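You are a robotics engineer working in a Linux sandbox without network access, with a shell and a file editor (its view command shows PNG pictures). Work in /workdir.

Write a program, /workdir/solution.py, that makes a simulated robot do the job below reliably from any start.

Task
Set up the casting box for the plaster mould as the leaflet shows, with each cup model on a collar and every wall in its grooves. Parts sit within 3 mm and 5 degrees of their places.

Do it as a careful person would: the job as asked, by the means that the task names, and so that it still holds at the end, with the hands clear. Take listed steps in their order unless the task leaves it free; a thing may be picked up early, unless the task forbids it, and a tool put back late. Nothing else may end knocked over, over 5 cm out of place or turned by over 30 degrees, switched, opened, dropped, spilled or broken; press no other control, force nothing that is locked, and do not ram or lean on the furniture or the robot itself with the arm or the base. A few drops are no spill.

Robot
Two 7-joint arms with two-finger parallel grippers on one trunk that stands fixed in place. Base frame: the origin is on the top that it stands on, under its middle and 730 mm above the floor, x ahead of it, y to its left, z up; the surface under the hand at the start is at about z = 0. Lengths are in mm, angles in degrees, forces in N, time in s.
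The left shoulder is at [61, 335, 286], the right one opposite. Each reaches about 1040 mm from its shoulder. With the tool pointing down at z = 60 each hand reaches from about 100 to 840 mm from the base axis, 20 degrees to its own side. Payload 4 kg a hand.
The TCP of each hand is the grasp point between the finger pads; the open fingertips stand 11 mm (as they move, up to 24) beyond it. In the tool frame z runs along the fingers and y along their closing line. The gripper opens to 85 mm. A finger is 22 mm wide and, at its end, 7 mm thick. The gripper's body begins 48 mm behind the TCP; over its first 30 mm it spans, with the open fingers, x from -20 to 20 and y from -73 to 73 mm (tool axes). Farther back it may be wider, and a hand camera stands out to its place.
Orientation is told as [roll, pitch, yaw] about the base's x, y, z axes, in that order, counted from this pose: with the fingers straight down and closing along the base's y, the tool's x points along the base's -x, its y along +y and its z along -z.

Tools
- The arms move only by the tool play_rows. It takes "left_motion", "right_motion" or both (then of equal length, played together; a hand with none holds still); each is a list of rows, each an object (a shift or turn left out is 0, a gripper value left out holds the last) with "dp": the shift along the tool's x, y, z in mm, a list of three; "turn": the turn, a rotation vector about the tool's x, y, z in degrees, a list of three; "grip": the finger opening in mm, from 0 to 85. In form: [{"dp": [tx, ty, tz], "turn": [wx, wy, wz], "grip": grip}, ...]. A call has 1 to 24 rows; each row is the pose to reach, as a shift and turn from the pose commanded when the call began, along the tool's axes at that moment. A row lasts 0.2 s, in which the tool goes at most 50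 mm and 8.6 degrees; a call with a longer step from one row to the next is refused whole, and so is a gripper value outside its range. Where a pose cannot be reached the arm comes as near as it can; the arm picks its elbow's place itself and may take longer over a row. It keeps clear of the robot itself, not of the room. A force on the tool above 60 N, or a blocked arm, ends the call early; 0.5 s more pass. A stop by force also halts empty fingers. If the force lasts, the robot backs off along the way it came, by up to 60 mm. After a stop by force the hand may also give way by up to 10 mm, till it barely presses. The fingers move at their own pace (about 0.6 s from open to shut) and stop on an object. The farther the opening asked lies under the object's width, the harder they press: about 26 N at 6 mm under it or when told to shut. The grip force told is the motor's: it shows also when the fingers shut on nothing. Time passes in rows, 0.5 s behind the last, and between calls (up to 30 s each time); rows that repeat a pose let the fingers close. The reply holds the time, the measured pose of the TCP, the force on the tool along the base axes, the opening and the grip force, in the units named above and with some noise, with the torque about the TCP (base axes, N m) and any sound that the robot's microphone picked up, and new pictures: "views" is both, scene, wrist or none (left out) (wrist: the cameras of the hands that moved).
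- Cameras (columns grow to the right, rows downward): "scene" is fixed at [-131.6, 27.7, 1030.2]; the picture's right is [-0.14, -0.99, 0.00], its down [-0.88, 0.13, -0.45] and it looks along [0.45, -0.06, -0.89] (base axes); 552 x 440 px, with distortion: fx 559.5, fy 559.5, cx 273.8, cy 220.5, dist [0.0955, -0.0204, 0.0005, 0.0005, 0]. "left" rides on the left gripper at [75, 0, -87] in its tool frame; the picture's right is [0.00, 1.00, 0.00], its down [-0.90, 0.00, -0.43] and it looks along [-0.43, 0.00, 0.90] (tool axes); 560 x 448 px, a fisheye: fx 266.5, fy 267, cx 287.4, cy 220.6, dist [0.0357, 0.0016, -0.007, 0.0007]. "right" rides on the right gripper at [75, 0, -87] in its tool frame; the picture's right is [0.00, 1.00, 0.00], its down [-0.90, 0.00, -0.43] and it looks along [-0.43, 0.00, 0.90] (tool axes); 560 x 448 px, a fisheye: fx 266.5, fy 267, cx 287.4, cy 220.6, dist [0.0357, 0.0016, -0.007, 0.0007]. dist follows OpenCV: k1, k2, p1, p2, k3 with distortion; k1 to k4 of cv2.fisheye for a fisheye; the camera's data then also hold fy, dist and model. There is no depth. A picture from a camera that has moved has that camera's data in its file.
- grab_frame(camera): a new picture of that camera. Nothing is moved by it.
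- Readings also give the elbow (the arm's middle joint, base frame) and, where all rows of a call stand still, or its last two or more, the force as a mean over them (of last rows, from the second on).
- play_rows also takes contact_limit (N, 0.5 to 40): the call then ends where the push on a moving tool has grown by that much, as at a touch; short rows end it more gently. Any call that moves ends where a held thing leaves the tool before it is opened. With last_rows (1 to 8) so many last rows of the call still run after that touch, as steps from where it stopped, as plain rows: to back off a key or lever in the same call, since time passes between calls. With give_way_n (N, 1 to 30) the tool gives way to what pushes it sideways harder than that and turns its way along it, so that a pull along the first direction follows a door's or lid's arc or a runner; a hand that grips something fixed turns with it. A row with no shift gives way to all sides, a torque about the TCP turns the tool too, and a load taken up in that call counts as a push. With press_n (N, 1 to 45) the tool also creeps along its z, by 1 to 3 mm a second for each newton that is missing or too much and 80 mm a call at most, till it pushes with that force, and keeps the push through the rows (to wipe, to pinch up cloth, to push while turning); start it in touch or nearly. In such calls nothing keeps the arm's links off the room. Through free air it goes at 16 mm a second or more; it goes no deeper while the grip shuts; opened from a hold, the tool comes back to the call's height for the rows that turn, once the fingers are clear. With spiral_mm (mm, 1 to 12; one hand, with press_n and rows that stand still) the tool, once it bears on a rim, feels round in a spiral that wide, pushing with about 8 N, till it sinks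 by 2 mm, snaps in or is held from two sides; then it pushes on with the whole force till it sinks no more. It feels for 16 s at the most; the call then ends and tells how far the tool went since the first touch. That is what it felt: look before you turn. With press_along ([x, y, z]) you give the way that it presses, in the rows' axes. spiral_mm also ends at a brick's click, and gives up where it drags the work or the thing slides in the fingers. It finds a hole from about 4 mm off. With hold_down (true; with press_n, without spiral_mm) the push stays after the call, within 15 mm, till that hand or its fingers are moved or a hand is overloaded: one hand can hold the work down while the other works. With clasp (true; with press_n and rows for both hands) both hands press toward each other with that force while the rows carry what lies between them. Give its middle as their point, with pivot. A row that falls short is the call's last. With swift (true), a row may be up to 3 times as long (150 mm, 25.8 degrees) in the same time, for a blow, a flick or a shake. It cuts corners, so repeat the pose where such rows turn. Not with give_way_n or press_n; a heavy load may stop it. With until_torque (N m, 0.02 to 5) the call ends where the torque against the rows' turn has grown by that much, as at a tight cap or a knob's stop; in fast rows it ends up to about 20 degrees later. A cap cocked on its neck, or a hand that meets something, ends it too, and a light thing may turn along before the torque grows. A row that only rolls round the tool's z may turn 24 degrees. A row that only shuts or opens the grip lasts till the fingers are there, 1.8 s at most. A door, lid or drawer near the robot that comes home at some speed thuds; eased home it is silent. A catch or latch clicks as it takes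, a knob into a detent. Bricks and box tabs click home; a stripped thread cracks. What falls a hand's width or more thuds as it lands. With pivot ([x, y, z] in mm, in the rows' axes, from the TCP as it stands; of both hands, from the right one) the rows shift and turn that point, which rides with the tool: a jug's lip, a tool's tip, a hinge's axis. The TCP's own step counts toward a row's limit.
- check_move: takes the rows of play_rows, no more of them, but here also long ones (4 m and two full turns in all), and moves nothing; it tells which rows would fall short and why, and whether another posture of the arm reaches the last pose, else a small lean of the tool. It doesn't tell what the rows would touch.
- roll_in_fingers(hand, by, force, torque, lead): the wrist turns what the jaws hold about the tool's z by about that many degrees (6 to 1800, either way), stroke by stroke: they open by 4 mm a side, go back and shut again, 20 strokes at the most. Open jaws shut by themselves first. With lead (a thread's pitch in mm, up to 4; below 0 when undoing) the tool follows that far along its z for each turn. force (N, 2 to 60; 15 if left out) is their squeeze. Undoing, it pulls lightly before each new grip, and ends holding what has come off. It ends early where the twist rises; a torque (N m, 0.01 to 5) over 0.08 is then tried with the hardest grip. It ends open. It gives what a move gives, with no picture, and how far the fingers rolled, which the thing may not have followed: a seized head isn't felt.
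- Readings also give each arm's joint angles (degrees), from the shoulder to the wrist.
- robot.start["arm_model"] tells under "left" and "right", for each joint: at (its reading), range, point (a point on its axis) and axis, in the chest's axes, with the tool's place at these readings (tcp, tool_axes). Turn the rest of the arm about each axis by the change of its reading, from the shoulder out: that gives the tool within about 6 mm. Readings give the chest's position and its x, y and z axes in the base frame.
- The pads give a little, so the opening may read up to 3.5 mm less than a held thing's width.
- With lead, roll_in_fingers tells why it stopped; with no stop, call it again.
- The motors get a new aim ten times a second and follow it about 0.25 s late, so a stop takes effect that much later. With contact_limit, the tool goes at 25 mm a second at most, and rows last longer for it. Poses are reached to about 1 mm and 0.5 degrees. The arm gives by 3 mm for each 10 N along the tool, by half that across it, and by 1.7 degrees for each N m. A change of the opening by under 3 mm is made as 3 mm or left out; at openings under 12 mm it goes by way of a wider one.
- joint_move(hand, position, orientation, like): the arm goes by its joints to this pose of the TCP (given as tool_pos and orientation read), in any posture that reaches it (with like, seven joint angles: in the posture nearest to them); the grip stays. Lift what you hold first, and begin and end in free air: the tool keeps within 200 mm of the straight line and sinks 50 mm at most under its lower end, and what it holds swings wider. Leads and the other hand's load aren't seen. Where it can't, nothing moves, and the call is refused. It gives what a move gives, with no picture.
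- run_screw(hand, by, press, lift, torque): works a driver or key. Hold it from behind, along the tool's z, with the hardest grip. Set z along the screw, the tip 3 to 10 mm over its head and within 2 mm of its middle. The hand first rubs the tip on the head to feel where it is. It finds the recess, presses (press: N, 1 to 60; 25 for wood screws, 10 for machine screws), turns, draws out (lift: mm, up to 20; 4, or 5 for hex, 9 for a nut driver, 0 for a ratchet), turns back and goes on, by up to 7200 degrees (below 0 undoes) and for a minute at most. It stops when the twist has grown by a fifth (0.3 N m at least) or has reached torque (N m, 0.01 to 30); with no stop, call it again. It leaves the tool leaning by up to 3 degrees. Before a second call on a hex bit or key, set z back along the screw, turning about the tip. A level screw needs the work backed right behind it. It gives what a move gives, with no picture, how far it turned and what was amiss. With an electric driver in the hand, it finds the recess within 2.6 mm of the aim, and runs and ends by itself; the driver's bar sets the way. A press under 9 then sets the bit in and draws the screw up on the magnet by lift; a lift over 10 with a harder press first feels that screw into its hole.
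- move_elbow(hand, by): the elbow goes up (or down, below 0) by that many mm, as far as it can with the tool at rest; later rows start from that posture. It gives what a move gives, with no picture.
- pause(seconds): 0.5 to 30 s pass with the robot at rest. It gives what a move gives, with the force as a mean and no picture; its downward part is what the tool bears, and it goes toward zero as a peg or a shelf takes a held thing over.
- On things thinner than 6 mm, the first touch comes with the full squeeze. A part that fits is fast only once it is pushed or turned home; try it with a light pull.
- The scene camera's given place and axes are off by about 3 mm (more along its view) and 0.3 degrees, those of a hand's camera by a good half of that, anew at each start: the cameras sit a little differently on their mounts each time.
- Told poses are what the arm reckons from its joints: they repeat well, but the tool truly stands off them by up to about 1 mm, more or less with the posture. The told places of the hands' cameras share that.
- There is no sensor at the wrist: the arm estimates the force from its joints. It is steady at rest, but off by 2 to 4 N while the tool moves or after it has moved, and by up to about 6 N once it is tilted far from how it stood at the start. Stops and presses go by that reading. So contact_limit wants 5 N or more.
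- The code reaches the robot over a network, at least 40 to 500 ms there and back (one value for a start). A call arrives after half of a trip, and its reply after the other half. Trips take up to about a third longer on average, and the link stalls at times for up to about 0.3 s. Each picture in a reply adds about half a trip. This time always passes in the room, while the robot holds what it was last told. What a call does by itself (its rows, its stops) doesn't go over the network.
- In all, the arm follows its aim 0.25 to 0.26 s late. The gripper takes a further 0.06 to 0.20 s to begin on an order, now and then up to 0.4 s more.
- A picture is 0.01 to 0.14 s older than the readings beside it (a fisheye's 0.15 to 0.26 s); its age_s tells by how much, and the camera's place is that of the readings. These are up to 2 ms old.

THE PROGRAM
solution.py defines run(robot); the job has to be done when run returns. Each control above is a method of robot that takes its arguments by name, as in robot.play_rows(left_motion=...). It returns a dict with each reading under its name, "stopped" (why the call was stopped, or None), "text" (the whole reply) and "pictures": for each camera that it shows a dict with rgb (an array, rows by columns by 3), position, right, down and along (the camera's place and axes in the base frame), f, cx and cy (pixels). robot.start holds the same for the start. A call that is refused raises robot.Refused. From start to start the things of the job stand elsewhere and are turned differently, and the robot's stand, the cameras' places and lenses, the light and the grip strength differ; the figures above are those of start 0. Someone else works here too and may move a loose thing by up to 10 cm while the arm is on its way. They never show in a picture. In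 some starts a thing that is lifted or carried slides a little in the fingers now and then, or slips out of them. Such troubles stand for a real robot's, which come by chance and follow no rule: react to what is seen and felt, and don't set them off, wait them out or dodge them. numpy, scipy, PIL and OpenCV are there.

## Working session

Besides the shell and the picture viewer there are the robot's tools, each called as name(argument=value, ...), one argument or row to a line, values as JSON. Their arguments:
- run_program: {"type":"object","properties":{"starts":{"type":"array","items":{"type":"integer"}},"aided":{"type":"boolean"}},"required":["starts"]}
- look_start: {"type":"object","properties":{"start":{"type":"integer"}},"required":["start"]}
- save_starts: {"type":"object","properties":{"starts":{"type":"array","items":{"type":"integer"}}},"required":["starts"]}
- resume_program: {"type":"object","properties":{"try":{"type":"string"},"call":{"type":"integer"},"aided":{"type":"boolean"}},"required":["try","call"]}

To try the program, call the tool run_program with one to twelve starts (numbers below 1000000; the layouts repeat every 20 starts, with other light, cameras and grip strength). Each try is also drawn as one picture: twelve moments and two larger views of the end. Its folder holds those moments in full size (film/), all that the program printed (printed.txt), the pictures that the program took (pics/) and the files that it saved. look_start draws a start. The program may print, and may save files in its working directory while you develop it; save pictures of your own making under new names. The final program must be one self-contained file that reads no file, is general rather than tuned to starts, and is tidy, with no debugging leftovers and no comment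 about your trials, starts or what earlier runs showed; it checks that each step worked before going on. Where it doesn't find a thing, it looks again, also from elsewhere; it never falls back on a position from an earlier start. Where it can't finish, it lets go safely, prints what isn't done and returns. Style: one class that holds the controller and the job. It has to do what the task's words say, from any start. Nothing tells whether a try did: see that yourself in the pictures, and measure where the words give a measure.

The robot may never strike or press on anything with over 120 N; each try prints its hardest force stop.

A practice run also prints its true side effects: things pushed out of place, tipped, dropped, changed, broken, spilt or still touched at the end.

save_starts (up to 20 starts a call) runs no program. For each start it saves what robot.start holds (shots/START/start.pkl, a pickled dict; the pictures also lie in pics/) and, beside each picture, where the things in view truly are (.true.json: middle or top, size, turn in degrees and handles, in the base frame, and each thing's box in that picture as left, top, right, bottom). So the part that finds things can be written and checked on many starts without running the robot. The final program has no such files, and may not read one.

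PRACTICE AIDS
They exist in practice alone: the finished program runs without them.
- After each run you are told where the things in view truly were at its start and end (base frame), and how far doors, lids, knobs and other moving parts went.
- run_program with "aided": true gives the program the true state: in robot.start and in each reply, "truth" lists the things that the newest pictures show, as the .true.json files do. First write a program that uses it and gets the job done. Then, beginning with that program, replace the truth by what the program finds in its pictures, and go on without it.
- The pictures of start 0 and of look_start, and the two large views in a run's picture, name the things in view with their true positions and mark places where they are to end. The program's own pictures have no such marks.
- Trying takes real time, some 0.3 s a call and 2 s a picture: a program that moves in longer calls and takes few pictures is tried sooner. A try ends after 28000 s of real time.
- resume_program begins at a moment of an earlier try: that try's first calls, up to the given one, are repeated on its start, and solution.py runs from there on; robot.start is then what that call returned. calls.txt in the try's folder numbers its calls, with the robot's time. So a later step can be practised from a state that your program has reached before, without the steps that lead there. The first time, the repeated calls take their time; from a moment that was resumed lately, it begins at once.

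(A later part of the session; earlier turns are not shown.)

run_program(
  starts=[300,301,302,303,304,305,306,307],
)

```text
start 300: the program ran to its end; ended at 1008 s after 360 calls; force stops 0; side effects: none; picture: runs/038_start300/film.png
truly, at the start (base frame, mm): casting base middle [248.0, -34.0, 35.0], turned -6.0 degrees; model collar middle [281.0, -218.0, 19.0], turned 13.0 degrees; cup model middle [283.0, -420.0, 38.0], turned -70.0 degrees; model collar middle [155.0, -293.0, 7.0], turned -102.0 degrees; cup model middle [350.0, -405.0, 32.0], turned -90.0 degrees; corner post middle [350.0, -230.0, 68.0], turned -98.0 degrees; corner post middle [350.0, -315.0, 68.0], turned -93.0 degrees; corner post middle [435.0, -230.0, 68.0], turned 2.0 degrees; corner post middle [435.0, -315.0, 68.0], turned 7.0 degrees; long wall middle [435.0, 255.0, 66.0], turned -90.0 degrees; long wall middle [375.0, 255.0, 66.0], turned -90.0 degrees; short wall middle [315.0, 255.0, 66.0], turned -90.0 degrees; short wall middle [255.0, 255.0, 66.0], turned -90.0 degrees; tie bar middle [465.0, 75.0, 19.0], turned -92.0 degrees; tie bar middle [492.0, -130.0, 19.0], turned -83.0 degrees; wall holder middle [345.0, 255.0, 28.0], turned -90.0 degrees
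truly, at the end (base frame, mm): casting base middle [248.0, -34.0, 35.0], turned -6.0 degrees; model collar middle [288.0, -38.0, 38.0], turned -38.0 degrees; cup model middle [206.0, -30.0, 69.0], turned 14.0 degrees; model collar middle [207.0, -29.0, 37.0], turned -123.0 degrees; cup model middle [288.0, -38.0, 65.0], turned 174.0 degrees; corner post middle [350.0, 16.0, 77.0], turned 174.0 degrees; corner post middle [338.0, -103.0, 76.0], turned 84.0 degrees; corner post middle [143.0, -83.0, 73.0], turned -6.0 degrees; corner post middle [155.0, 36.0, 74.0], turned -96.0 degrees; long wall middle [240.0, -93.0, 73.0], turned 174.0 degrees; long wall middle [253.0, 26.0, 73.0], turned 174.0 degrees; short wall middle [344.0, -44.0, 74.0], turned -96.0 degrees; short wall middle [149.0, -23.0, 71.0], turned -96.0 degrees; tie bar middle [147.0, -23.0, 121.0], turned 83.0 degrees; tie bar middle [346.0, -43.0, 124.0], turned 84.0 degrees; blue t-shirt middle [328.0, -626.0, 32.0], its own corners (two of the hem, then the upper outer ends) [[249.0, -630.0, 1.0], [321.0, -622.0, 1.0], [378.0, -724.0, 1.0], [274.0, -549.0, 1.0]], the middle of its top edge [412.0, -648.0, 5.0], 20% lying open
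All parts are in their places.

start 301: the program ran to its end; ended at 1950 s after 351 calls; force stops 0; side effects: none; picture: runs/038_start301/film.png
truly, at the start (base frame, mm): casting base middle [246.0, -15.0, 35.0], turned -17.0 degrees; model collar middle [271.0, -202.0, 19.0], turned -84.0 degrees; cup model middle [175.0, -371.0, 26.0], turned -54.0 degrees; model collar middle [282.0, -292.0, 19.0], turned -151.0 degrees; cup model middle [418.0, -416.0, 32.0], turned 40.0 degrees; corner post middle [350.0, -230.0, 68.0], turned -98.0 degrees; corner post middle [350.0, -315.0, 68.0], turned -93.0 degrees; corner post middle [435.0, -230.0, 68.0], turned 2.0 degrees; corner post middle [435.0, -315.0, 68.0], turned 7.0 degrees; long wall middle [435.0, 255.0, 66.0], turned -90.0 degrees; long wall middle [375.0, 255.0, 66.0], turned -90.0 degrees; short wall middle [315.0, 255.0, 66.0], turned -90.0 degrees; short wall middle [255.0, 255.0, 66.0], turned -90.0 degrees; tie bar middle [465.0, 75.0, 19.0], turned -92.0 degrees; tie bar middle [478.0, -117.0, 19.0], turned -93.0 degrees; wall holder middle [345.0, 255.0, 28.0], turned -90.0 degrees
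truly, at the end (base frame, mm): casting base middle [246.0, -15.0, 35.0], turned -17.0 degrees; model collar middle [207.0, -3.0, 37.0], turned -41.0 degrees; cup model middle [175.0, -371.0, 26.0], turned -54.0 degrees; model collar middle [296.0, -74.0, 39.0], turned -26.0 degrees; cup model middle [418.0, -416.0, 32.0], turned 40.0 degrees; corner post middle [350.0, -230.0, 68.0], turned -98.0 degrees; corner post middle [350.0, -315.0, 68.0], turned -93.0 degrees; corner post middle [435.0, -230.0, 68.0], turned 2.0 degrees; corner post middle [435.0, -315.0, 68.0], turned 7.0 degrees; long wall middle [435.0, 255.0, 66.0], turned -90.0 degrees; long wall middle [375.0, 255.0, 66.0], turned -90.0 degrees; short wall middle [315.0, 255.0, 66.0], turned -90.0 degrees; short wall middle [255.0, 255.0, 66.0], turned -90.0 degrees; tie bar middle [465.0, 75.0, 19.0], turned -92.0 degrees; tie bar middle [478.0, -117.0, 19.0], turned -93.0 degrees; blue t-shirt middle [328.0, -626.0, 32.0], its own corners (two of the hem, then the upper outer ends) [[249.0, -630.0, 1.0], [321.0, -622.0, 1.0], [377.0, -724.0, 1.0], [273.0, -549.0, 1.0]], the middle of its top edge [412.0, -648.0, 5.0], 20% lying open
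Setback: the collar has slipped out of the fingers.
Setback: no collar is to be had.
Setback: no collar is to be had.
Setback: no collar is to be had.
Setback: no collar is to be had.
Setback: no collar is to be had.
Setback: no collar is to be had.
Setback: no collar is to be had.
Setback: no collar is to be had.
Not done: collar, red cup, grey cup, post, post, post, post, long wall, long wall, short wall, short wall, tie bar, tie bar.

start 302: the program ran to its end; ended at 931 s after 250 calls; force stops 0; side effects: none; picture: runs/038_start302/film.png
truly, at the start (base frame, mm): casting base middle [320.0, 65.0, 36.0], turned -90.0 degrees; model collar middle [260.0, -130.0, 19.0], turned -90.0 degrees; cup model middle [230.0, -336.0, 38.0], turned 0.0 degrees; model collar middle [202.0, -214.0, 17.0], turned -155.0 degrees; cup model middle [323.0, -311.0, 32.0], turned -18.0 degrees; corner post middle [350.0, -130.0, 68.0], turned -98.0 degrees; corner post middle [350.0, -215.0, 68.0], turned -93.0 degrees; corner post middle [435.0, -130.0, 68.0], turned 2.0 degrees; corner post middle [435.0, -215.0, 68.0], turned 7.0 degrees; long wall middle [435.0, 355.0, 66.0], turned -90.0 degrees; long wall middle [375.0, 355.0, 66.0], turned -90.0 degrees; short wall middle [315.0, 355.0, 66.0], turned -90.0 degrees; short wall middle [255.0, 355.0, 66.0], turned -90.0 degrees; tie bar middle [465.0, 175.0, 19.0], turned -92.0 degrees; tie bar middle [486.0, -87.0, 19.0], turned -99.0 degrees; wall holder middle [345.0, 355.0, 28.0], turned -90.0 degrees
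truly, at the end (base frame, mm): casting base middle [320.0, 65.0, 36.0], turned -90.0 degrees; model collar middle [283.0, -84.0, 29.0], turned -108.0 degrees; cup model middle [230.0, -336.0, 38.0], turned 0.0 degrees; model collar middle [320.0, 24.0, 39.0], turned -127.0 degrees; cup model middle [323.0, -311.0, 32.0], turned -18.0 degrees; corner post middle [350.0, -130.0, 68.0], turned -98.0 degrees; corner post middle [350.0, -215.0, 68.0], turned -93.0 degrees; corner post middle [435.0, -130.0, 68.0], turned 2.0 degrees; corner post middle [435.0, -215.0, 68.0], turned 7.0 degrees; long wall middle [435.0, 355.0, 66.0], turned -90.0 degrees; long wall middle [375.0, 355.0, 66.0], turned -90.0 degrees; short wall middle [315.0, 355.0, 66.0], turned -90.0 degrees; short wall middle [255.0, 355.0, 66.0], turned -90.0 degrees; tie bar middle [465.0, 175.0, 19.0], turned -92.0 degrees; tie bar middle [486.0, -87.0, 19.0], turned -99.0 degrees; blue t-shirt middle [328.0, -526.0, 32.0], its own corners (two of the hem, then the upper outer ends) [[249.0, -530.0, 1.0], [321.0, -522.0, 1.0], [377.0, -624.0, 1.0], [273.0, -449.0, 1.0]], the middle of its top edge [412.0, -548.0, 5.0], 20% lying open
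Setback: the collar has slipped out of the fingers.
Setback: the collar is not where it was.
Setback: the collar is not where it was.
Setback: the collar is not where it was.
Setback: the collar is not where it was.
Setback: the collar is not where it was.
Setback: the collar is not where it was.
Setback: the collar is not where it was.
Setback: the collar is not where it was.
Setback: the collar is not where it was.
Setback: the collar can't be set in as it is held.
Setback: the collar is not where it was.
Setback: the collar is not where it was.
Setback: the collar is not where it was.
Not done: collar, red cup, grey cup, post, post, post, post, long wall, long wall, short wall, short wall, tie bar, tie bar.

start 303: the program ran to its end; ended at 948 s after 374 calls; force stops 0; side effects: none; picture: runs/038_start303/film.png
truly, at the start (base frame, mm): casting base middle [211.0, -79.0, 36.0], turned 58.0 degrees; model collar middle [383.0, -474.0, 19.0], turned 157.0 degrees; cup model middle [138.0, -440.0, 32.0], turned -85.0 degrees; model collar middle [233.0, -382.0, 19.0], turned 93.0 degrees; cup model middle [301.0, -463.0, 32.0], turned -90.0 degrees; corner post middle [300.0, -288.0, 68.0], turned -98.0 degrees; corner post middle [300.0, -373.0, 68.0], turned -93.0 degrees; corner post middle [385.0, -288.0, 68.0], turned 2.0 degrees; corner post middle [385.0, -373.0, 68.0], turned 7.0 degrees; long wall middle [384.0, 197.0, 66.0], turned -90.0 degrees; long wall middle [324.0, 197.0, 66.0], turned -90.0 degrees; short wall middle [264.0, 197.0, 66.0], turned -90.0 degrees; short wall middle [204.0, 197.0, 66.0], turned -90.0 degrees; tie bar middle [414.0, 18.0, 19.0], turned -92.0 degrees; tie bar middle [415.0, -162.0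, 19.0], turned -88.0 degrees; mould board middle [310.0, -93.0, 6.0], turned -90.0 degrees
truly, at the end (base frame, mm): casting base middle [211.0, -79.0, 36.0], turned 58.0 degrees; model collar middle [232.0, -45.0, 39.0], turned -24.0 degrees; cup model middle [189.0, -114.0, 72.0], turned 3.0 degrees; model collar middle [189.0, -114.0, 39.0], turned -115.0 degrees; cup model middle [233.0, -44.0, 66.0], turned 124.0 degrees; corner post middle [313.0, -28.0, 77.0], turned 148.0 degrees; corner post middle [211.0, 36.0, 77.0], turned -122.0 degrees; corner post middle [210.0, -194.0, 77.0], turned 59.0 degrees; corner post middle [108.0, -131.0, 77.0], turned -32.0 degrees; long wall middle [159.0, -48.0, 74.0], turned -122.0 degrees; long wall middle [261.0, -111.0, 74.0], turned -122.0 degrees; short wall middle [262.0, 4.0, 74.0], turned -32.0 degrees; tie bar middle [158.0, -164.0, 124.0], turned 148.0 degrees; tie bar middle [263.0, 6.0, 124.0], turned 148.0 degrees; blue t-shirt middle [278.0, -676.0, 32.0], its own corners (two of the hem, then the upper outer ends) [[199.0, -680.0, 1.0], [271.0, -672.0, 1.0], [328.0, -774.0, 1.0], [224.0, -599.0, 1.0]], the middle of its top edge [362.0, -698.0, 5.0], 20% lying open; wall holder middle [294.0, 197.0, 28.0], turned -90.0 degrees
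All parts are in their places.

start 304: the program ran to its end; ended at 1150 s after 391 calls; force stops 0; side effects: none; picture: runs/038_start304/film.png
truly, at the start (base frame, mm): casting base middle [276.0, 19.0, 36.0], turned -34.0 degrees; model collar middle [254.0, -166.0, 19.0], turned -90.0 degrees; cup model middle [258.0, -280.0, 38.0], turned 113.0 degrees; model collar middle [167.0, -377.0, 7.0], turned 166.0 degrees; cup model middle [392.0, -325.0, 32.0], turned -37.0 degrees; corner post middle [344.0, -166.0, 68.0], turned -98.0 degrees; corner post middle [344.0, -251.0, 68.0], turned -93.0 degrees; corner post middle [429.0, -166.0, 68.0], turned 2.0 degrees; corner post middle [429.0, -251.0, 68.0], turned 7.0 degrees; long wall middle [428.0, 320.0, 66.0], turned -90.0 degrees; long wall middle [368.0, 319.0, 66.0], turned -90.0 degrees; short wall middle [308.0, 319.0, 66.0], turned -90.0 degrees; short wall middle [248.0, 319.0, 66.0], turned -90.0 degrees; tie bar middle [458.0, 140.0, 19.0], turned -92.0 degrees; tie bar middle [485.0, -142.0, 19.0], turned -97.0 degrees; wall holder middle [338.0, 319.0, 28.0], turned -90.0 degrees
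truly, at the end (base frame, mm): casting base middle [276.0, 19.0, 36.0], turned -34.0 degrees; model collar middle [311.0, -4.0, 39.0], turned -64.0 degrees; cup model middle [243.0, 42.0, 72.0], turned -176.0 degrees; model collar middle [243.0, 43.0, 39.0], turned -93.0 degrees; cup model middle [310.0, -4.0, 66.0], turned 123.0 degrees; corner post middle [391.0, 14.0, 77.0], turned 146.0 degrees; corner post middle [324.0, -85.0, 77.0], turned 56.0 degrees; corner post middle [162.0, 25.0, 77.0], turned -34.0 degrees; corner post middle [229.0, 124.0, 77.0], turned -124.0 degrees; long wall middle [311.0, 69.0, 74.0], turned -34.0 degrees; long wall middle [243.0, -30.0, 74.0], turned -34.0 degrees; short wall middle [358.0, -36.0, 74.0], turned -124.0 degrees; short wall middle [196.0, 74.0, 74.0], turned -124.0 degrees; tie bar middle [359.0, -37.0, 124.0], turned 56.0 degrees; tie bar middle [195.0, 75.0, 124.0], turned 56.0 degrees; blue t-shirt middle [328.0, -576.0, 32.0], its own corners (two of the hem, then the upper outer ends) [[249.0, -580.0, 1.0], [321.0, -572.0, 1.0], [378.0, -674.0, 1.0], [274.0, -499.0, 1.0]], the middle of its top edge [412.0, -598.0, 5.0], 20% lying open
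Setback: no post is to be had.
Setback: no post is to be had.
Setback: no post is to be had.
Setback: no post is to be had.
Setback: no post is to be had.
Setback: no post is to be had.
Setback: no post is to be had.
Setback: no post is to be had.
Setback: no post is to be had.
Not done: post.

start 305: the program ran to its end; ended at 865 s after 361 calls; force stops 0; side effects: none; picture: runs/038_start305/film.png
truly, at the start (base frame, mm): casting base middle [304.0, 57.0, 36.0], turned 103.0 degrees; model collar middle [286.0, -170.0, 19.0], turned 176.0 degrees; cup model middle [177.0, -349.0, 26.0], turned 144.0 degrees; model collar middle [276.0, -263.0, 19.0], turned -58.0 degrees; cup model middle [395.0, -367.0, 32.0], turned -56.0 degrees; corner post middle [350.0, -180.0, 68.0], turned -98.0 degrees; corner post middle [350.0, -265.0, 68.0], turned -93.0 degrees; corner post middle [435.0, -180.0, 68.0], turned 2.0 degrees; corner post middle [435.0, -265.0, 68.0], turned 7.0 degrees; long wall middle [435.0, 305.0, 66.0], turned -90.0 degrees; long wall middle [375.0, 305.0, 66.0], turned -90.0 degrees; short wall middle [315.0, 305.0, 66.0], turned -90.0 degrees; short wall middle [255.0, 305.0, 66.0], turned -90.0 degrees; tie bar middle [486.0, 110.0, 19.0], turned -79.0 degrees; tie bar middle [465.0, -55.0, 19.0], turned -88.0 degrees; wall holder middle [345.0, 305.0, 28.0], turned -90.0 degrees
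truly, at the end (base frame, mm): casting base middle [304.0, 57.0, 36.0], turned 103.0 degrees; model collar middle [295.0, 98.0, 39.0], turned -52.0 degrees; cup model middle [313.0, 17.0, 72.0], turned -114.0 degrees; model collar middle [313.0, 17.0, 39.0], turned 29.0 degrees; cup model middle [295.0, 97.0, 66.0], turned 137.0 degrees; corner post middle [384.0, -26.0, 77.0], turned 102.0 degrees; corner post middle [341.0, 166.0, 77.0], turned -167.0 degrees; corner post middle [224.0, 139.0, 77.0], turned -78.0 degrees; corner post middle [267.0, -51.0, 77.0], turned 13.0 degrees; long wall middle [245.0, 44.0, 74.0], turned -78.0 degrees; long wall middle [363.0, 69.0, 74.0], turned -77.0 degrees; short wall middle [283.0, 152.0, 74.0], turned 12.0 degrees; short wall middle [325.0, -38.0, 74.0], turned 12.0 degrees; tie bar middle [282.0, 154.0, 124.0], turned 13.0 degrees; tie bar middle [326.0, -40.0, 124.0], turned 13.0 degrees; blue t-shirt middle [328.0, -576.0, 32.0], its own corners (two of the hem, then the upper outer ends) [[249.0, -580.0, 1.0], [321.0, -572.0, 1.0], [378.0, -674.0, 1.0], [274.0, -499.0, 1.0]], the middle of its top edge [412.0, -598.0, 5.0], 20% lying open
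All parts are in their places.

start 306: the program ran to its end; ended at 1008 s after 378 calls; force stops 0; side effects: none; picture: runs/038_start306/film.png
truly, at the start (base frame, mm): casting base middle [217.0, 59.0, 36.0], turned -79.0 degrees; model collar middle [394.0, -306.0, 19.0], turned 62.0 degrees; cup model middle [127.0, -247.0, 26.0], turned 90.0 degrees; model collar middle [218.0, -336.0, 19.0], turned 177.0 degrees; cup model middle [300.0, -305.0, 32.0], turned -90.0 degrees; corner post middle [300.0, -130.0, 68.0], turned -98.0 degrees; corner post middle [300.0, -215.0, 68.0], turned -93.0 degrees; corner post middle [385.0, -130.0, 68.0], turned 2.0 degrees; corner post middle [385.0, -215.0, 68.0], turned 7.0 degrees; long wall middle [385.0, 355.0, 66.0], turned -90.0 degrees; long wall middle [325.0, 355.0, 66.0], turned -90.0 degrees; short wall middle [265.0, 355.0, 66.0], turned -90.0 degrees; short wall middle [205.0, 355.0, 66.0], turned -90.0 degrees; tie bar middle [375.0, 155.0, 19.0], turned -72.0 degrees; tie bar middle [415.0, -5.0, 19.0], turned -88.0 degrees; wall holder middle [295.0, 355.0, 28.0], turned -90.0 degrees
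truly, at the end (base frame, mm): casting base middle [217.0, 59.0, 36.0], turned -79.0 degrees; model collar middle [209.0, 100.0, 39.0], turned -107.0 degrees; cup model middle [209.0, 99.0, 72.0], turned -4.0 degrees; model collar middle [225.0, 19.0, 39.0], turned -82.0 degrees; cup model middle [225.0, 19.0, 66.0], turned -4.0 degrees; corner post middle [295.0, -25.0, 77.0], turned 102.0 degrees; corner post middle [256.0, 167.0, 77.0], turned -168.0 degrees; corner post middle [139.0, 143.0, 77.0], turned -79.0 degrees; corner post middle [178.0, -49.0, 77.0], turned 11.0 degrees; long wall middle [158.0, 47.0, 74.0], turned -79.0 degrees; long wall middle [276.0, 71.0, 74.0], turned -79.0 degrees; short wall middle [236.0, -37.0, 74.0], turned -168.0 degrees; short wall middle [198.0, 154.0, 74.0], turned -169.0 degrees; tie bar middle [237.0, -38.0, 124.0], turned 11.0 degrees; tie bar middle [196.0, 157.0, 124.0], turned -169.0 degrees; blue t-shirt middle [278.0, -526.0, 32.0], its own corners (two of the hem, then the upper outer ends) [[199.0, -530.0, 1.0], [271.0, -522.0, 1.0], [327.0, -624.0, 1.0], [223.0, -449.0, 1.0]], the middle of its top edge [362.0, -548.0, 5.0], 20% lying open
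All parts are in their places.

start 307: the program ran to its end; ended at 906 s after 373 calls; force stops 0; side effects: none; picture: runs/038_start307/film.png
truly, at the start (base frame, mm): casting base middle [258.0, -50.0, 35.0], turned -1.0 degrees; model collar middle [260.0, -230.0, 19.0], turned -90.0 degrees; cup model middle [258.0, -431.0, 38.0], turned -170.0 degrees; model collar middle [222.0, -327.0, 19.0], turned -16.0 degrees; cup model middle [435.0, -389.0, 32.0], turned 105.0 degrees; corner post middle [350.0, -230.0, 68.0], turned -98.0 degrees; corner post middle [350.0, -315.0, 68.0], turned -93.0 degrees; corner post middle [435.0, -230.0, 68.0], turned 2.0 degrees; corner post middle [435.0, -315.0, 68.0], turned 7.0 degrees; long wall middle [435.0, 255.0, 66.0], turned -90.0 degrees; long wall middle [375.0, 255.0, 66.0], turned -90.0 degrees; short wall middle [315.0, 255.0, 66.0], turned -90.0 degrees; short wall middle [255.0, 255.0, 66.0], turned -90.0 degrees; tie bar middle [393.0, 124.0, 19.0], turned -173.0 degrees; tie bar middle [488.0, -257.0, 19.0], turned 80.0 degrees; wall holder middle [345.0, 255.0, 28.0], turned -90.0 degrees
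truly, at the end (base frame, mm): casting base middle [258.0, -50.0, 35.0], turned -1.0 degrees; model collar middle [299.0, -51.0, 38.0], turned -76.0 degrees; cup model middle [216.0, -50.0, 70.0], turned -81.0 degrees; model collar middle [217.0, -49.0, 37.0], turned 58.0 degrees; cup model middle [299.0, -51.0, 65.0], turned -165.0 degrees; corner post middle [356.0, 9.0, 76.0], turned 179.0 degrees; corner post middle [354.0, -111.0, 76.0], turned 89.0 degrees; corner post middle [160.0, 11.0, 74.0], turned -91.0 degrees; corner post middle [159.0, -109.0, 74.0], turned -1.0 degrees; long wall middle [258.0, 10.0, 73.0], turned 179.0 degrees; long wall middle [256.0, -110.0, 73.0], turned 179.0 degrees; short wall middle [355.0, -52.0, 74.0], turned -91.0 degrees; short wall middle [159.0, -49.0, 72.0], turned -91.0 degrees; tie bar middle [157.0, -49.0, 121.0], turned 89.0 degrees; tie bar middle [356.0, -51.0, 124.0], turned 89.0 degrees; blue t-shirt middle [328.0, -626.0, 32.0], its own corners (two of the hem, then the upper outer ends) [[249.0, -630.0, 1.0], [321.0, -622.0, 1.0], [377.0, -724.0, 1.0], [273.0, -549.0, 1.0]], the middle of its top edge [412.0, -648.0, 5.0], 20% lying open
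Setback: the post has slipped out of the fingers.
All parts are in their places.
```

```bash
cd /workdir && ls runs/038_start301 runs/038_start301/pics | head -40; wc -l src/*; cat mk.sh; cat final.py
```

```text
runs/038_start301:
calls.txt
film
film.png
pics
printed.txt
solution.py

runs/038_start301/pics:
000_left.json
000_left.png
000_right.json
000_right.png
000_scene.json
000_scene.png
001_left.json
001_left.png
002_right.json
002_right.png
008_left.json
008_left.png
010_left.json
010_left.png
014_left.json
014_left.png
017_left.json
017_left.png
025_right.json
025_right.png
027_right.json
027_right.png
030_right.json
030_right.png
034_right.json
034_right.png
037_right.json
037_right.png
041_right.json
041_right.png
042_right.json
  144 src/a_geometry.py
  192 src/b_shapes.py
  219 src/c_vision.py
  193 src/d_search.py
  129 src/e_arm.py
   84 src/f_plan.py
  699 src/g_job.py
 1660 total
#!/bin/bash
cd /workdir; cat src/*.py devtail.py > solution.py; python -c "import ast;ast.parse(open('solution.py').read())" && wc -l solution.py
"""Builds the final solution.py from src/*.py, without the development lines, and checks it."""
import ast, glob, re, sys, tokenize, io, collections
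text = "".join(open(p).read() for p in sorted(glob.glob('/workdir/src/*.py')))
lines = [l for l in text.split("\n") if not re.match(r"\s*(NOTE|DEBUG)\(", l)]
text = "\n".join(lines)
text = re.sub(r"\n+(# -{20,} [^\n]*\n)", lambda m: "\n\n\n" + m.group(1), text)
tree = ast.parse(text)
assert "DEBUG" not in text and "NOTE" not in text
for i, l in enumerate(text.split("\n"), 1):
    if len(l) > 120 or l != l.rstrip(): print("long/trailing", i, len(l))
names = collections.Counter(t.string for t in tokenize.generate_tokens(io.StringIO(text).readline) if t.type == tokenize.NAME)
print("used once:", [n for n, c in names.items() if c == 1 and (re.search(rf"^(def |class )?{n}\b", text, re.M) or f"def {n}(" in text)])
for f in ast.walk(tree):
    if isinstance(f, ast.FunctionDef):
        stored = {n.id for n in ast.walk(f) if isinstance(n, ast.Name) and isinstance(n.ctx, ast.Store)} | {a.arg for a in f.args.args}
        loaded = {n.id for n in ast.walk(f) if isinstance(n, ast.Name) and isinstance(n.ctx, ast.Load)}
        if stored - loaded - {"_", "self"}: print("unused in", f.name, stored - loaded - {"_", "self"})
open(sys.argv[1] if len(sys.argv) > 1 else '/workdir/solution.py', 'w').write(text)
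print(len(text.split("\n")), "lines")
```

View /workdir/runs/038_start301/film.png

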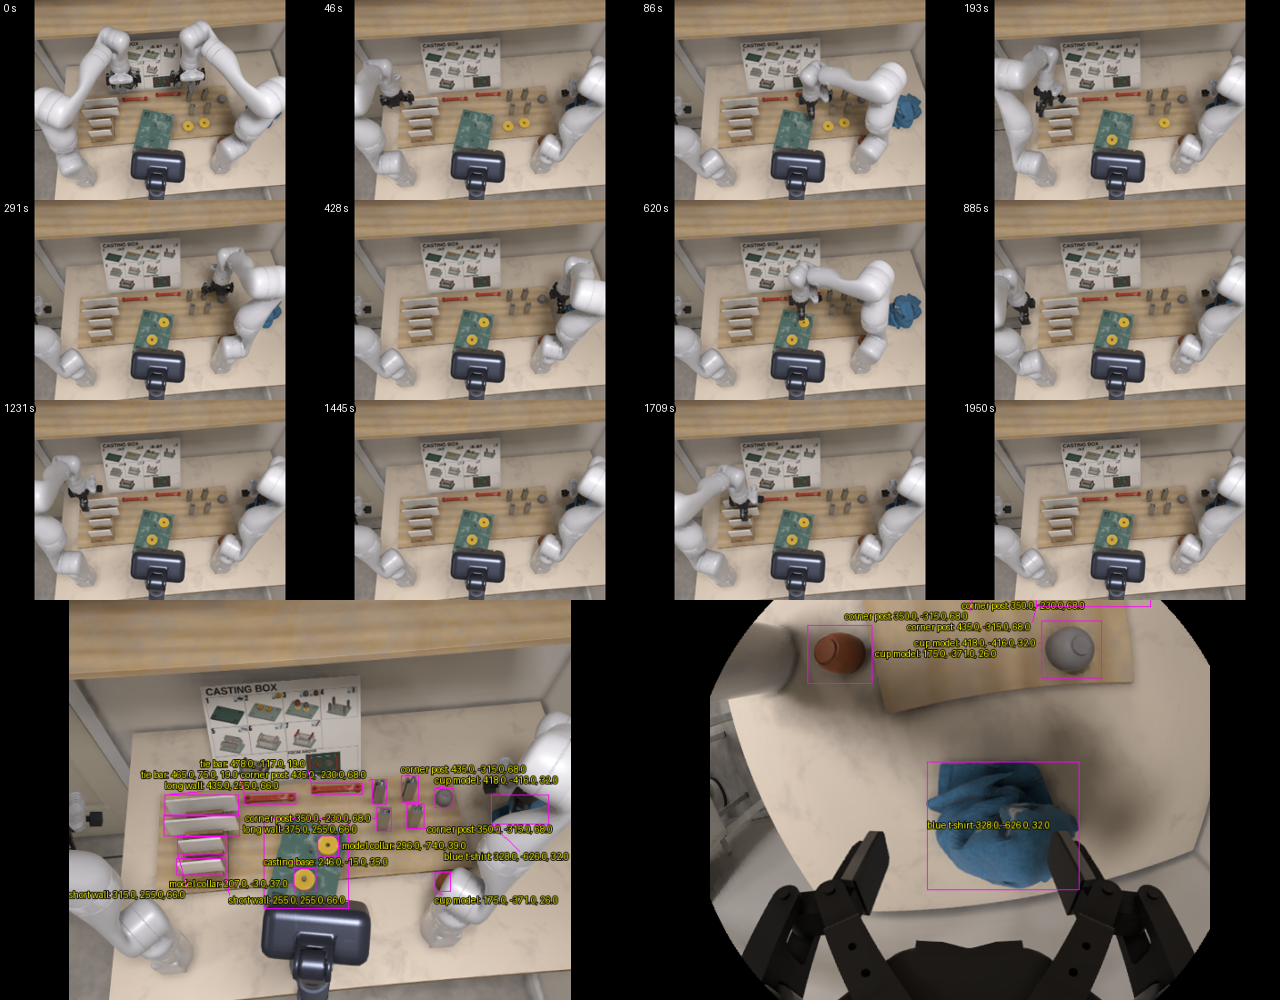

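```bash
cd /workdir && cat src/g_job.py | sed -n 1,360p
```

```text
# ---------------------------------------------------------------- the job

SAFE_HEIGHT = 152.0
STANDOFF = 60.0
HOVER = 18.0
UNSEEN_SLIDE = 25.0
DIPS = ((-3, 4, 14), (-3, -3, 14), (3, -3, 14), (3, -4, 0))
OTHER = {"left": "right", "right": "left"}
LOOKOUTS = (("left", 280, 20, 90), ("left", 320, 250, 90), ("left", 320, 380, -90), ("left", 300, 130, -90),
            ("right", 280, 40, -90), ("right", 300, -170, -90), ("right", 300, -380, -90), ("right", 300, -380, 90),
            ("right", 300, -100, 90))
MOST_SETBACKS = 8
SWIVELS = (0, 20, -20, 40, -40, 60, -60)


class CastingBoxJob:
    """Drives the two arms through the leaflet's steps. A RuntimeError stands for a step that has to be done anew."""

    def __init__(self, robot):
        self.robot = robot
        self.state = robot.start
        self.arms = {hand: make_arm(robot.start, hand) for hand in HANDS}
        self.aims = {hand: self.tool(hand) for hand in HANDS}
        self.mounts = {hand: inverse(self.tool(hand)) @ told_camera(robot.start["pictures"][hand]) for hand in HANDS}
        self.steps = make_places()
        self.places = [place for step in self.steps for place in step]
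        self.board = self.base = self.held = None
        self.parts, self.bays, self.tried, self.snags, self.parked = [], [], [], [], set()
        self.active, self.detours = HANDS[0], cycle((-45, 45, 0))

    # ------------------------------------------------------------ readings

    def tool(self, hand):
        pose = shift(*self.state[f"{hand}_tool_pos"])
        pose[:3, :3] = Rotation.from_euler("xyz", self.state[f"{hand}_orientation"], degrees=True).as_matrix()
        return pose @ TOOL_DOWN

    def opening(self, hand):
        return float(np.clip(self.state[f"{hand}_grip_width"], 0, 86))

    def angles(self, hand):
        return np.array(self.state[f"{hand}_joint angles"], float)

    def view(self, hand):
        return make_view(self.state["pictures"][hand], self.tool(hand), self.opening(hand), self.mounts[hand])

    def is_holding(self, hand, kind):
        return -3.5 < self.opening(hand) - GRASPS[kind].width < 2.0

    # ------------------------------------------------------------ what stands in the way

    def room(self):
        frame = shift(*self.board[:2, 3])
        return [(frame, body) for body in (SHELF, *BRACKETS, *UPRIGHTS, LEAFLET)] + [(np.eye(4), body) for body in MAST]

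    def fixtures(self):
        return self.room() + [(shift(*arm.points[0, :2]), body) for arm in self.arms.values() for body in ARM_FOOT]

    def things(self, without=None):
        return [solid for part in self.parts if part is not without for solid in solids_of(part.kind, part.pose)]

    def blockers(self, without=None):
        return self.things(without) + solids_of("base", self.base)

    def body(self, hand):
        """Points on the hand and on what it holds, as low as that may droop, in the tool frame."""
        points, held = hand_shape(round(self.opening(hand))).skin, self.held
        if held and held.hand == hand:
            points = np.vstack([points, carry(held.grip @ shift(z=-held.droop), SHAPES[held.kind].skin)])
        return points

    # ------------------------------------------------------------ moves

    def play(self, hand, poses, grip=None, look=False, **options):
        """Plays rows through poses on a line, and tells whether all were played. Only a contact limit may end them."""
        start, goal = self.aims[hand], poses[-1]
        rows = [row_of(start, pose) for pose in poses + [goal] * look]
        if grip is not None:
            rows[0]["grip"] = float(np.clip(grip, 0, 85))
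        self.state = self.robot.play_rows(**{f"{hand}_motion": rows}, views="wrist" if look else "none", **options)
        if self.state["stopped"] and "contact_limit" in options:
            way, gone = (goal - start)[:3, 3], (self.tool(hand) - start)[:3, 3]
            self.aims[hand] = between(start, goal, np.clip(gone @ way / (way @ way), 0, 1))
            self.check_hold(hand)
            return False
        self.check_arrival(hand, goal)
        return True

    def has_lost(self, hand):
        return self.held is not None and self.held.hand == hand and not self.is_holding(hand, self.held.kind)

    def check_hold(self, hand):
        if self.has_lost(hand):
            kind, self.held = self.held.kind, None
            raise RuntimeError(f"the {kind} has slipped out of the fingers")

    def check_arrival(self, hand, goal):
        short = self.state["stopped"] or np.linalg.norm((self.tool(hand) - goal)[:3, 3]) > 6
        self.aims[hand] = self.tool(hand) if short else goal
        self.check_hold(hand)
        if short:
            raise RuntimeError(f"the {hand} hand fell short: {self.state['stopped'] or 'its way is barred'}")

    def slide(self, hand, goal, pace=30.0, **options):
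        """Moves the hand straight to the goal, by about so many mm a row."""
        step = step_between(self.aims[hand], goal)
        count = int(min(22, max(np.linalg.norm(step[:3]) / pace, np.linalg.norm(step[3:]) / 5.0))) + 1
        return self.play(hand, [between(self.aims[hand], goal, (row + 1) / count) for row in range(count)], **options)

    def look(self, hand):
        self.slide(hand, self.aims[hand], look=True)
        return self.view(hand)

    def glance(self, hand):
        self.state = {**self.state, "pictures": self.robot.grab_frame(camera=hand)["pictures"]}
        return self.view(hand)

    def raised(self, pose, points):
        """The pose, lifted as far as is needed for the points that ride on it to clear everything on the table."""
        return shift(z=max(0.0, SAFE_HEIGHT - carry(pose, points)[:, 2].min())) @ pose

    def rise(self, hand):
        """Lifts the hand above everything on the table, or as far as the arm keeps clear of the room."""
        arm, start, room = self.arms[hand], self.aims[hand], self.room()
        least = link_clearances(arm, self.angles(hand), room).min(initial=6)
        for climb in np.arange((self.raised(start, self.body(hand)) - start)[2, 3], 3, -4):
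            angles = reach(arm, shift(z=climb) @ start, self.angles(hand), list(range(7)))
            if angles is None or link_clearances(arm, angles, room).min() >= least:
                self.slide(hand, shift(z=climb) @ start)
                break

    def postures(self, hand, path):
        """The joint angles along a path of slides, with the least swivel that keeps the arm off the room; or None."""
        arm, room = self.arms[hand], self.room()
        for swivel in SWIVELS:
            angles = elbow_up(arm, path[0], swivel)
            if angles is None and swivel == 0:
                break
            if angles is not None and (passed := follow(arm, angles, path, room)):
                return passed
        return None

    def rehearse(self, hand, path, opening):
        """Makes sure that the robot would not keep the hand from sliding along a path."""
        rows = [{**row_of(self.aims[hand], pose), "grip": opening} for pose in path]
        if "fall short" in self.robot.check_move(**{f"{hand}_motion": rows})["text"]:
            raise RuntimeError(f"the way of the {hand} hand is barred")

    def swing(self, hand, pose, angles):
        orientation = Rotation.from_matrix((pose @ TOOL_DOWN)[:3, :3]).as_euler("xyz", degrees=True)
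        self.state = self.robot.joint_move(hand=hand, position=pose[:3, 3].tolist(), orientation=orientation.tolist(),
                                           like=angles.tolist())

    def travel(self, hand, goal, onward=()):
        """Takes the hand by its joints to a pose above everything on the table, from which it can slide onward.

        An arm that meets something goes back, and keeps away from that posture from then on.
        """
        self.rise(hand)
        arm, body, idle = self.arms[hand], self.body(hand)[::3], [(self.tool(OTHER[hand]), IDLE_HAND)]
        room, fixtures = self.room() + idle, self.fixtures() + idle

        def margins(angles):
            points = carry(forward(arm, angles)[0], body)
            return np.r_[points[:, 2].min() - (SAFE_HEIGHT - 10), 650 - np.abs(points[:, 1]).max(),
                         self.board[0, 3] + 260 - points[:, 0].max(), clearances(points, fixtures, 15) - 12,
                         link_clearances(arm, angles, room) - 7, angles - arm.limits[:, 0] - 3,
                         arm.limits[:, 1] - angles - 3,
                         [np.abs(angles - snag)[:4].max() - 12 for other, snag in self.snags if other == hand]]

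        goals = [shift(z=-sag) @ goal for sag in (0, 8, 16, 24)]
        goal = next((goal for goal in goals if self.postures(hand, [goal, *onward])), goal)
        ends = self.postures(hand, [goal, *onward])
        way = ends and route(self.angles(hand), ends[0], margins)
        if not way:
            raise RuntimeError(f"the {hand} hand finds no clear way")
        self.parked.discard(hand)
        for angles, pose in zip(way, [forward(arm, angles)[0] for angles in way[:-1]] + [goal]):
            before = self.tool(hand), self.angles(hand)
            try:
                self.swing(hand, pose, angles)
            except self.robot.Refused:
                self.snags.append((hand, (before[1] + angles) / 2))
                raise
            if self.state["stopped"] and not self.has_lost(hand):
                self.snags.append((hand, self.angles(hand)))
                self.swing(hand, *before)
            self.check_arrival(hand, pose)

    def park(self, hand):
        if hand not in self.parked:
            self.travel(hand, tool_pose(290, SIDES[hand] * 520, 190, SIDES[hand] * 100))
            self.parked.add(hand)

    def take_turn(self, hand):
        """Gets the other hand out of this one's way."""
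        self.park(OTHER[hand])
        self.active = hand

    def look_from(self, hand, x, y, yaw, height=200):
        """A picture by an open hand that points down."""
        self.take_turn(hand)
        if self.opening(hand) < 80:
            self.rise(hand)
            self.slide(hand, self.aims[hand], grip=85)
        poses = [tool_pose(x, y, height, yaw + extra) for extra in (0, 25, -25)]
        self.travel(hand, next((pose for pose in poses if self.postures(hand, [pose])), poses[0]))
        return self.look(hand)

    def look_at(self, point, yaw=90):
        """A picture from above a point, by the hand that works there."""
        hand = self.active if abs(point[1]) < 150 else HANDS[int(point[1] < 0)]
        x, y = np.clip(point[:2], (270, -520), (self.board[0, 3] + 20, 520))
        return self.look_from(hand, x, y, yaw, 180)

    # ------------------------------------------------------------ keeping track of the parts

    def set_base(self, pose):
        self.base = pose
        for part in self.parts:
            if part.seat is not None:
                part.pose = pose @ part.seat

    def track_base(self, views, hidden=()):
        """Fits the base, with all that is seated on it, to pictures, and tells whether it is there; None if hidden."""
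        loose = [solid for part in self.loose(self.places) for solid in solids_of(part.kind, part.pose)]
        sights = [sight(view, loose + list(hidden)) for view in views]
        found = fit(assembly(self.parts), self.base, sights, (3, 3, 1, 0.5, 0.5, 2), (4, 4, 0, 0, 0, 2))
        DEBUG("base", step_between(self.base, found.pose), round(found.support, 2), found.count)
        if found.count < 80:
            return None
        if found.support > CONVINCING:
            self.set_base(found.pose)
        return bool(found.support > CONVINCING)

    def loose(self, places):
        """The loose parts that belong in one of the places."""
        kinds = [place.kind for place in places]
        return [part for part in self.parts if part.seat is None and part.kind in kinds]

    def missing(self):
        """How many parts of each kind are yet to be found."""
        return Counter(place.kind for place in self.places) - Counter(part.kind for part in self.parts)

    def refit(self, part, views, search=6):
        """Fits a loose part anew near its last pose; None where the views don't show that place."""
        return identify(part.kind, stances(part.kind, part.pose, self.board), views, self.blockers(part), search)

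    def forget(self, part):
        self.parts = [other for other in self.parts if other is not part]
        for place in self.places:
            place.part = None if place.part is part else place.part

    def take_in(self, views):
        """Adds the missing parts that the views show best, and tells whether there were any.

        Once the hands have been at work, a part may also lie on its side.
        """
        def taken(kind):
            return self.blockers() + self.bays * ("wall" not in kind)

        known = len(self.parts)
        fits = [(kind, found) for kind, count in self.missing().items() for fallen in {False, bool(self.tried)}
                for found in discover(kind, count, views, self.board, taken(kind), fallen)]
        for kind, found in sorted(fits, key=lambda pair: -pair[1].support):
            if kind in self.missing() and clearances(carry(found.pose, SHAPES[kind].core), taken(kind), 1).min() > 0:
                DEBUG("found", kind, found.pose[:3, 3], round(tilt_of(found.pose)), round(found.support, 2))
                self.parts.append(Record(kind=kind, pose=found.pose, seat=None))
                self.bays += [(found.pose, HOLDER_BAY)] * ("wall" in kind)
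        return len(self.parts) > known

    def update(self, views):
        """Checks the base and the loose parts against new pictures, and searches these for what is missing."""
        near = [view for view, _, _ in sights_of("base", self.base, views, [])]
        if near and self.track_base(near) is False:
            for found in discover("base", 1, views, self.board, [])[:1]:
                self.set_base(found.pose @ turn(z=180 * (found.pose[:3, 0] @ self.base[:3, 0] < 0)))
        for part in self.loose(self.places):
            found = self.refit(part, views)
            if found and found.support < CONVINCING:
                DEBUG("gone", part.kind, part.pose[:3, 3], round(found.support, 2), found.count)
                self.forget(part)
            elif found:
                part.pose = found.pose
        while self.take_in(views):
            pass

    def survey(self):
        """Calibrates the cameras, and finds the board, the base and the parts."""
        NOTE("survey")
        self.board = find_board([self.glance(hand) for hand in HANDS])
        views = [self.look_from(*lookout) for lookout in LOOKOUTS]
        by_camera = [[view for view in views if view.mount is self.mounts[hand]] for hand in HANDS]
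        for own in by_camera:
            locate_camera(own)
        self.board = find_board(views)
        bases = discover("base", 1, views, self.board, [])
        if not bases:
            raise RuntimeError("the base is not to be seen")
        for own in by_camera:
            aim_camera(own, bases[0].pose)
        self.base = stained_end_first(bases[0].pose, views)
        self.board = fit(SHAPES["board"], self.board, [sight(view, self.blockers()) for view in views],
                         (5, 5, 0.1, 0.02, 0.02, 1), (4, 4, 0, 0, 0, 0)).pose
        DEBUG("board", self.board[:3, 3], yaw_of(self.board), "base", self.base[:3, 3], yaw_of(self.base))
        self.update(views)
        if self.missing():
            self.search([self.base[:3, 3]])

    def search(self, spots):
        """Looks at spots from two sides. While a part is missing, it looks at the box and from new lookouts, too."""
        NOTE("search")
        views = [self.look_at(spot, yaw) for spot in spots for yaw in (90, -90)]
        self.update(views)
        if self.missing() or not self.open_places():
            self.check_box()
        aside = next(self.detours)
        for hand, x, y, yaw in sorted(LOOKOUTS, key=lambda lookout: np.linalg.norm(lookout[1:3] - spots[0][:2])):
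            if self.missing():
                views.append(self.look_from(hand, x, y + aside, yaw))
                self.update(views)

    # ------------------------------------------------------------ planning

    def stations(self, pose, opening, load):
        """The poses that the hand passes on its way down to this one, empty, and up again with its load."""
        skin, standoff = hand_shape(round(opening)).skin, pose @ shift(z=-STANDOFF)
        return [self.raised(standoff, skin), standoff, pose, self.raised(pose, np.vstack([skin, load]))]

    def effort(self, hand, pose, opening, load, limit, picking):
        """What speaks against picking up or setting down a load at this pose; infinite beyond the limit."""
        skin = hand_shape(round(opening)).skin
        _, standoff, _, lifted = stations = self.stations(pose, opening, load)
        if clearances(carry(pose, skin), [(np.eye(4), TABLE), (self.board, BOARD_AND_MARGIN)], 2).min() < 1.5:
            return np.inf
        obstacles, gaps = self.blockers() + self.bays + self.fixtures(), 14.0
        for passed in (pose, between(pose, standoff, 0.3), standoff, between(pose, lifted, 0.2),
                       between(pose, lifted, 0.5), lifted):
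            gaps = np.minimum(gaps, clearances(carry(passed, skin), obstacles, 14))
            if gaps.min() < 1.5 or 1.5 * (14 - gaps).sum() > limit:
                return np.inf
        postures = self.postures(hand, stations if picking else stations[::-1])
        if not postures:
            return np.inf
        strain = max(0.4 * max(0, abs(angles[6]) - 130) + 2 * max(0, angles[3] - 134) + 0.3 * abs(angles[2]) +
                     max(0, 40 - angles[3]) for angles in postures)
        repeats = sum(hand == other and (np.abs(step_between(pose, tried)) < 20).all() for other, tried in self.tried)
        return 1.5 * (14 - gaps).sum() + strain + 15 * repeats

    def best_seat(self, hand, kind, grip, places, limit=np.inf):
        """The least effort, the place and the heading for a part that sits in the tool by this grip."""
        best, load = (np.inf, None, None), carry(grip, SHAPES[kind].skin)
        for place in places:
            for heading in place.headings:
                if place.kind == kind and best[0] > 2:
                    pose = self.base @ seat_of(place) @ turn(z=heading) @ inverse(grip)
                    effort = self.effort(hand, pose, GRASPS[kind].width + 10, load, min(limit, best[0]), False)
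                    best = (effort, place, heading) if effort < best[0] else best
```

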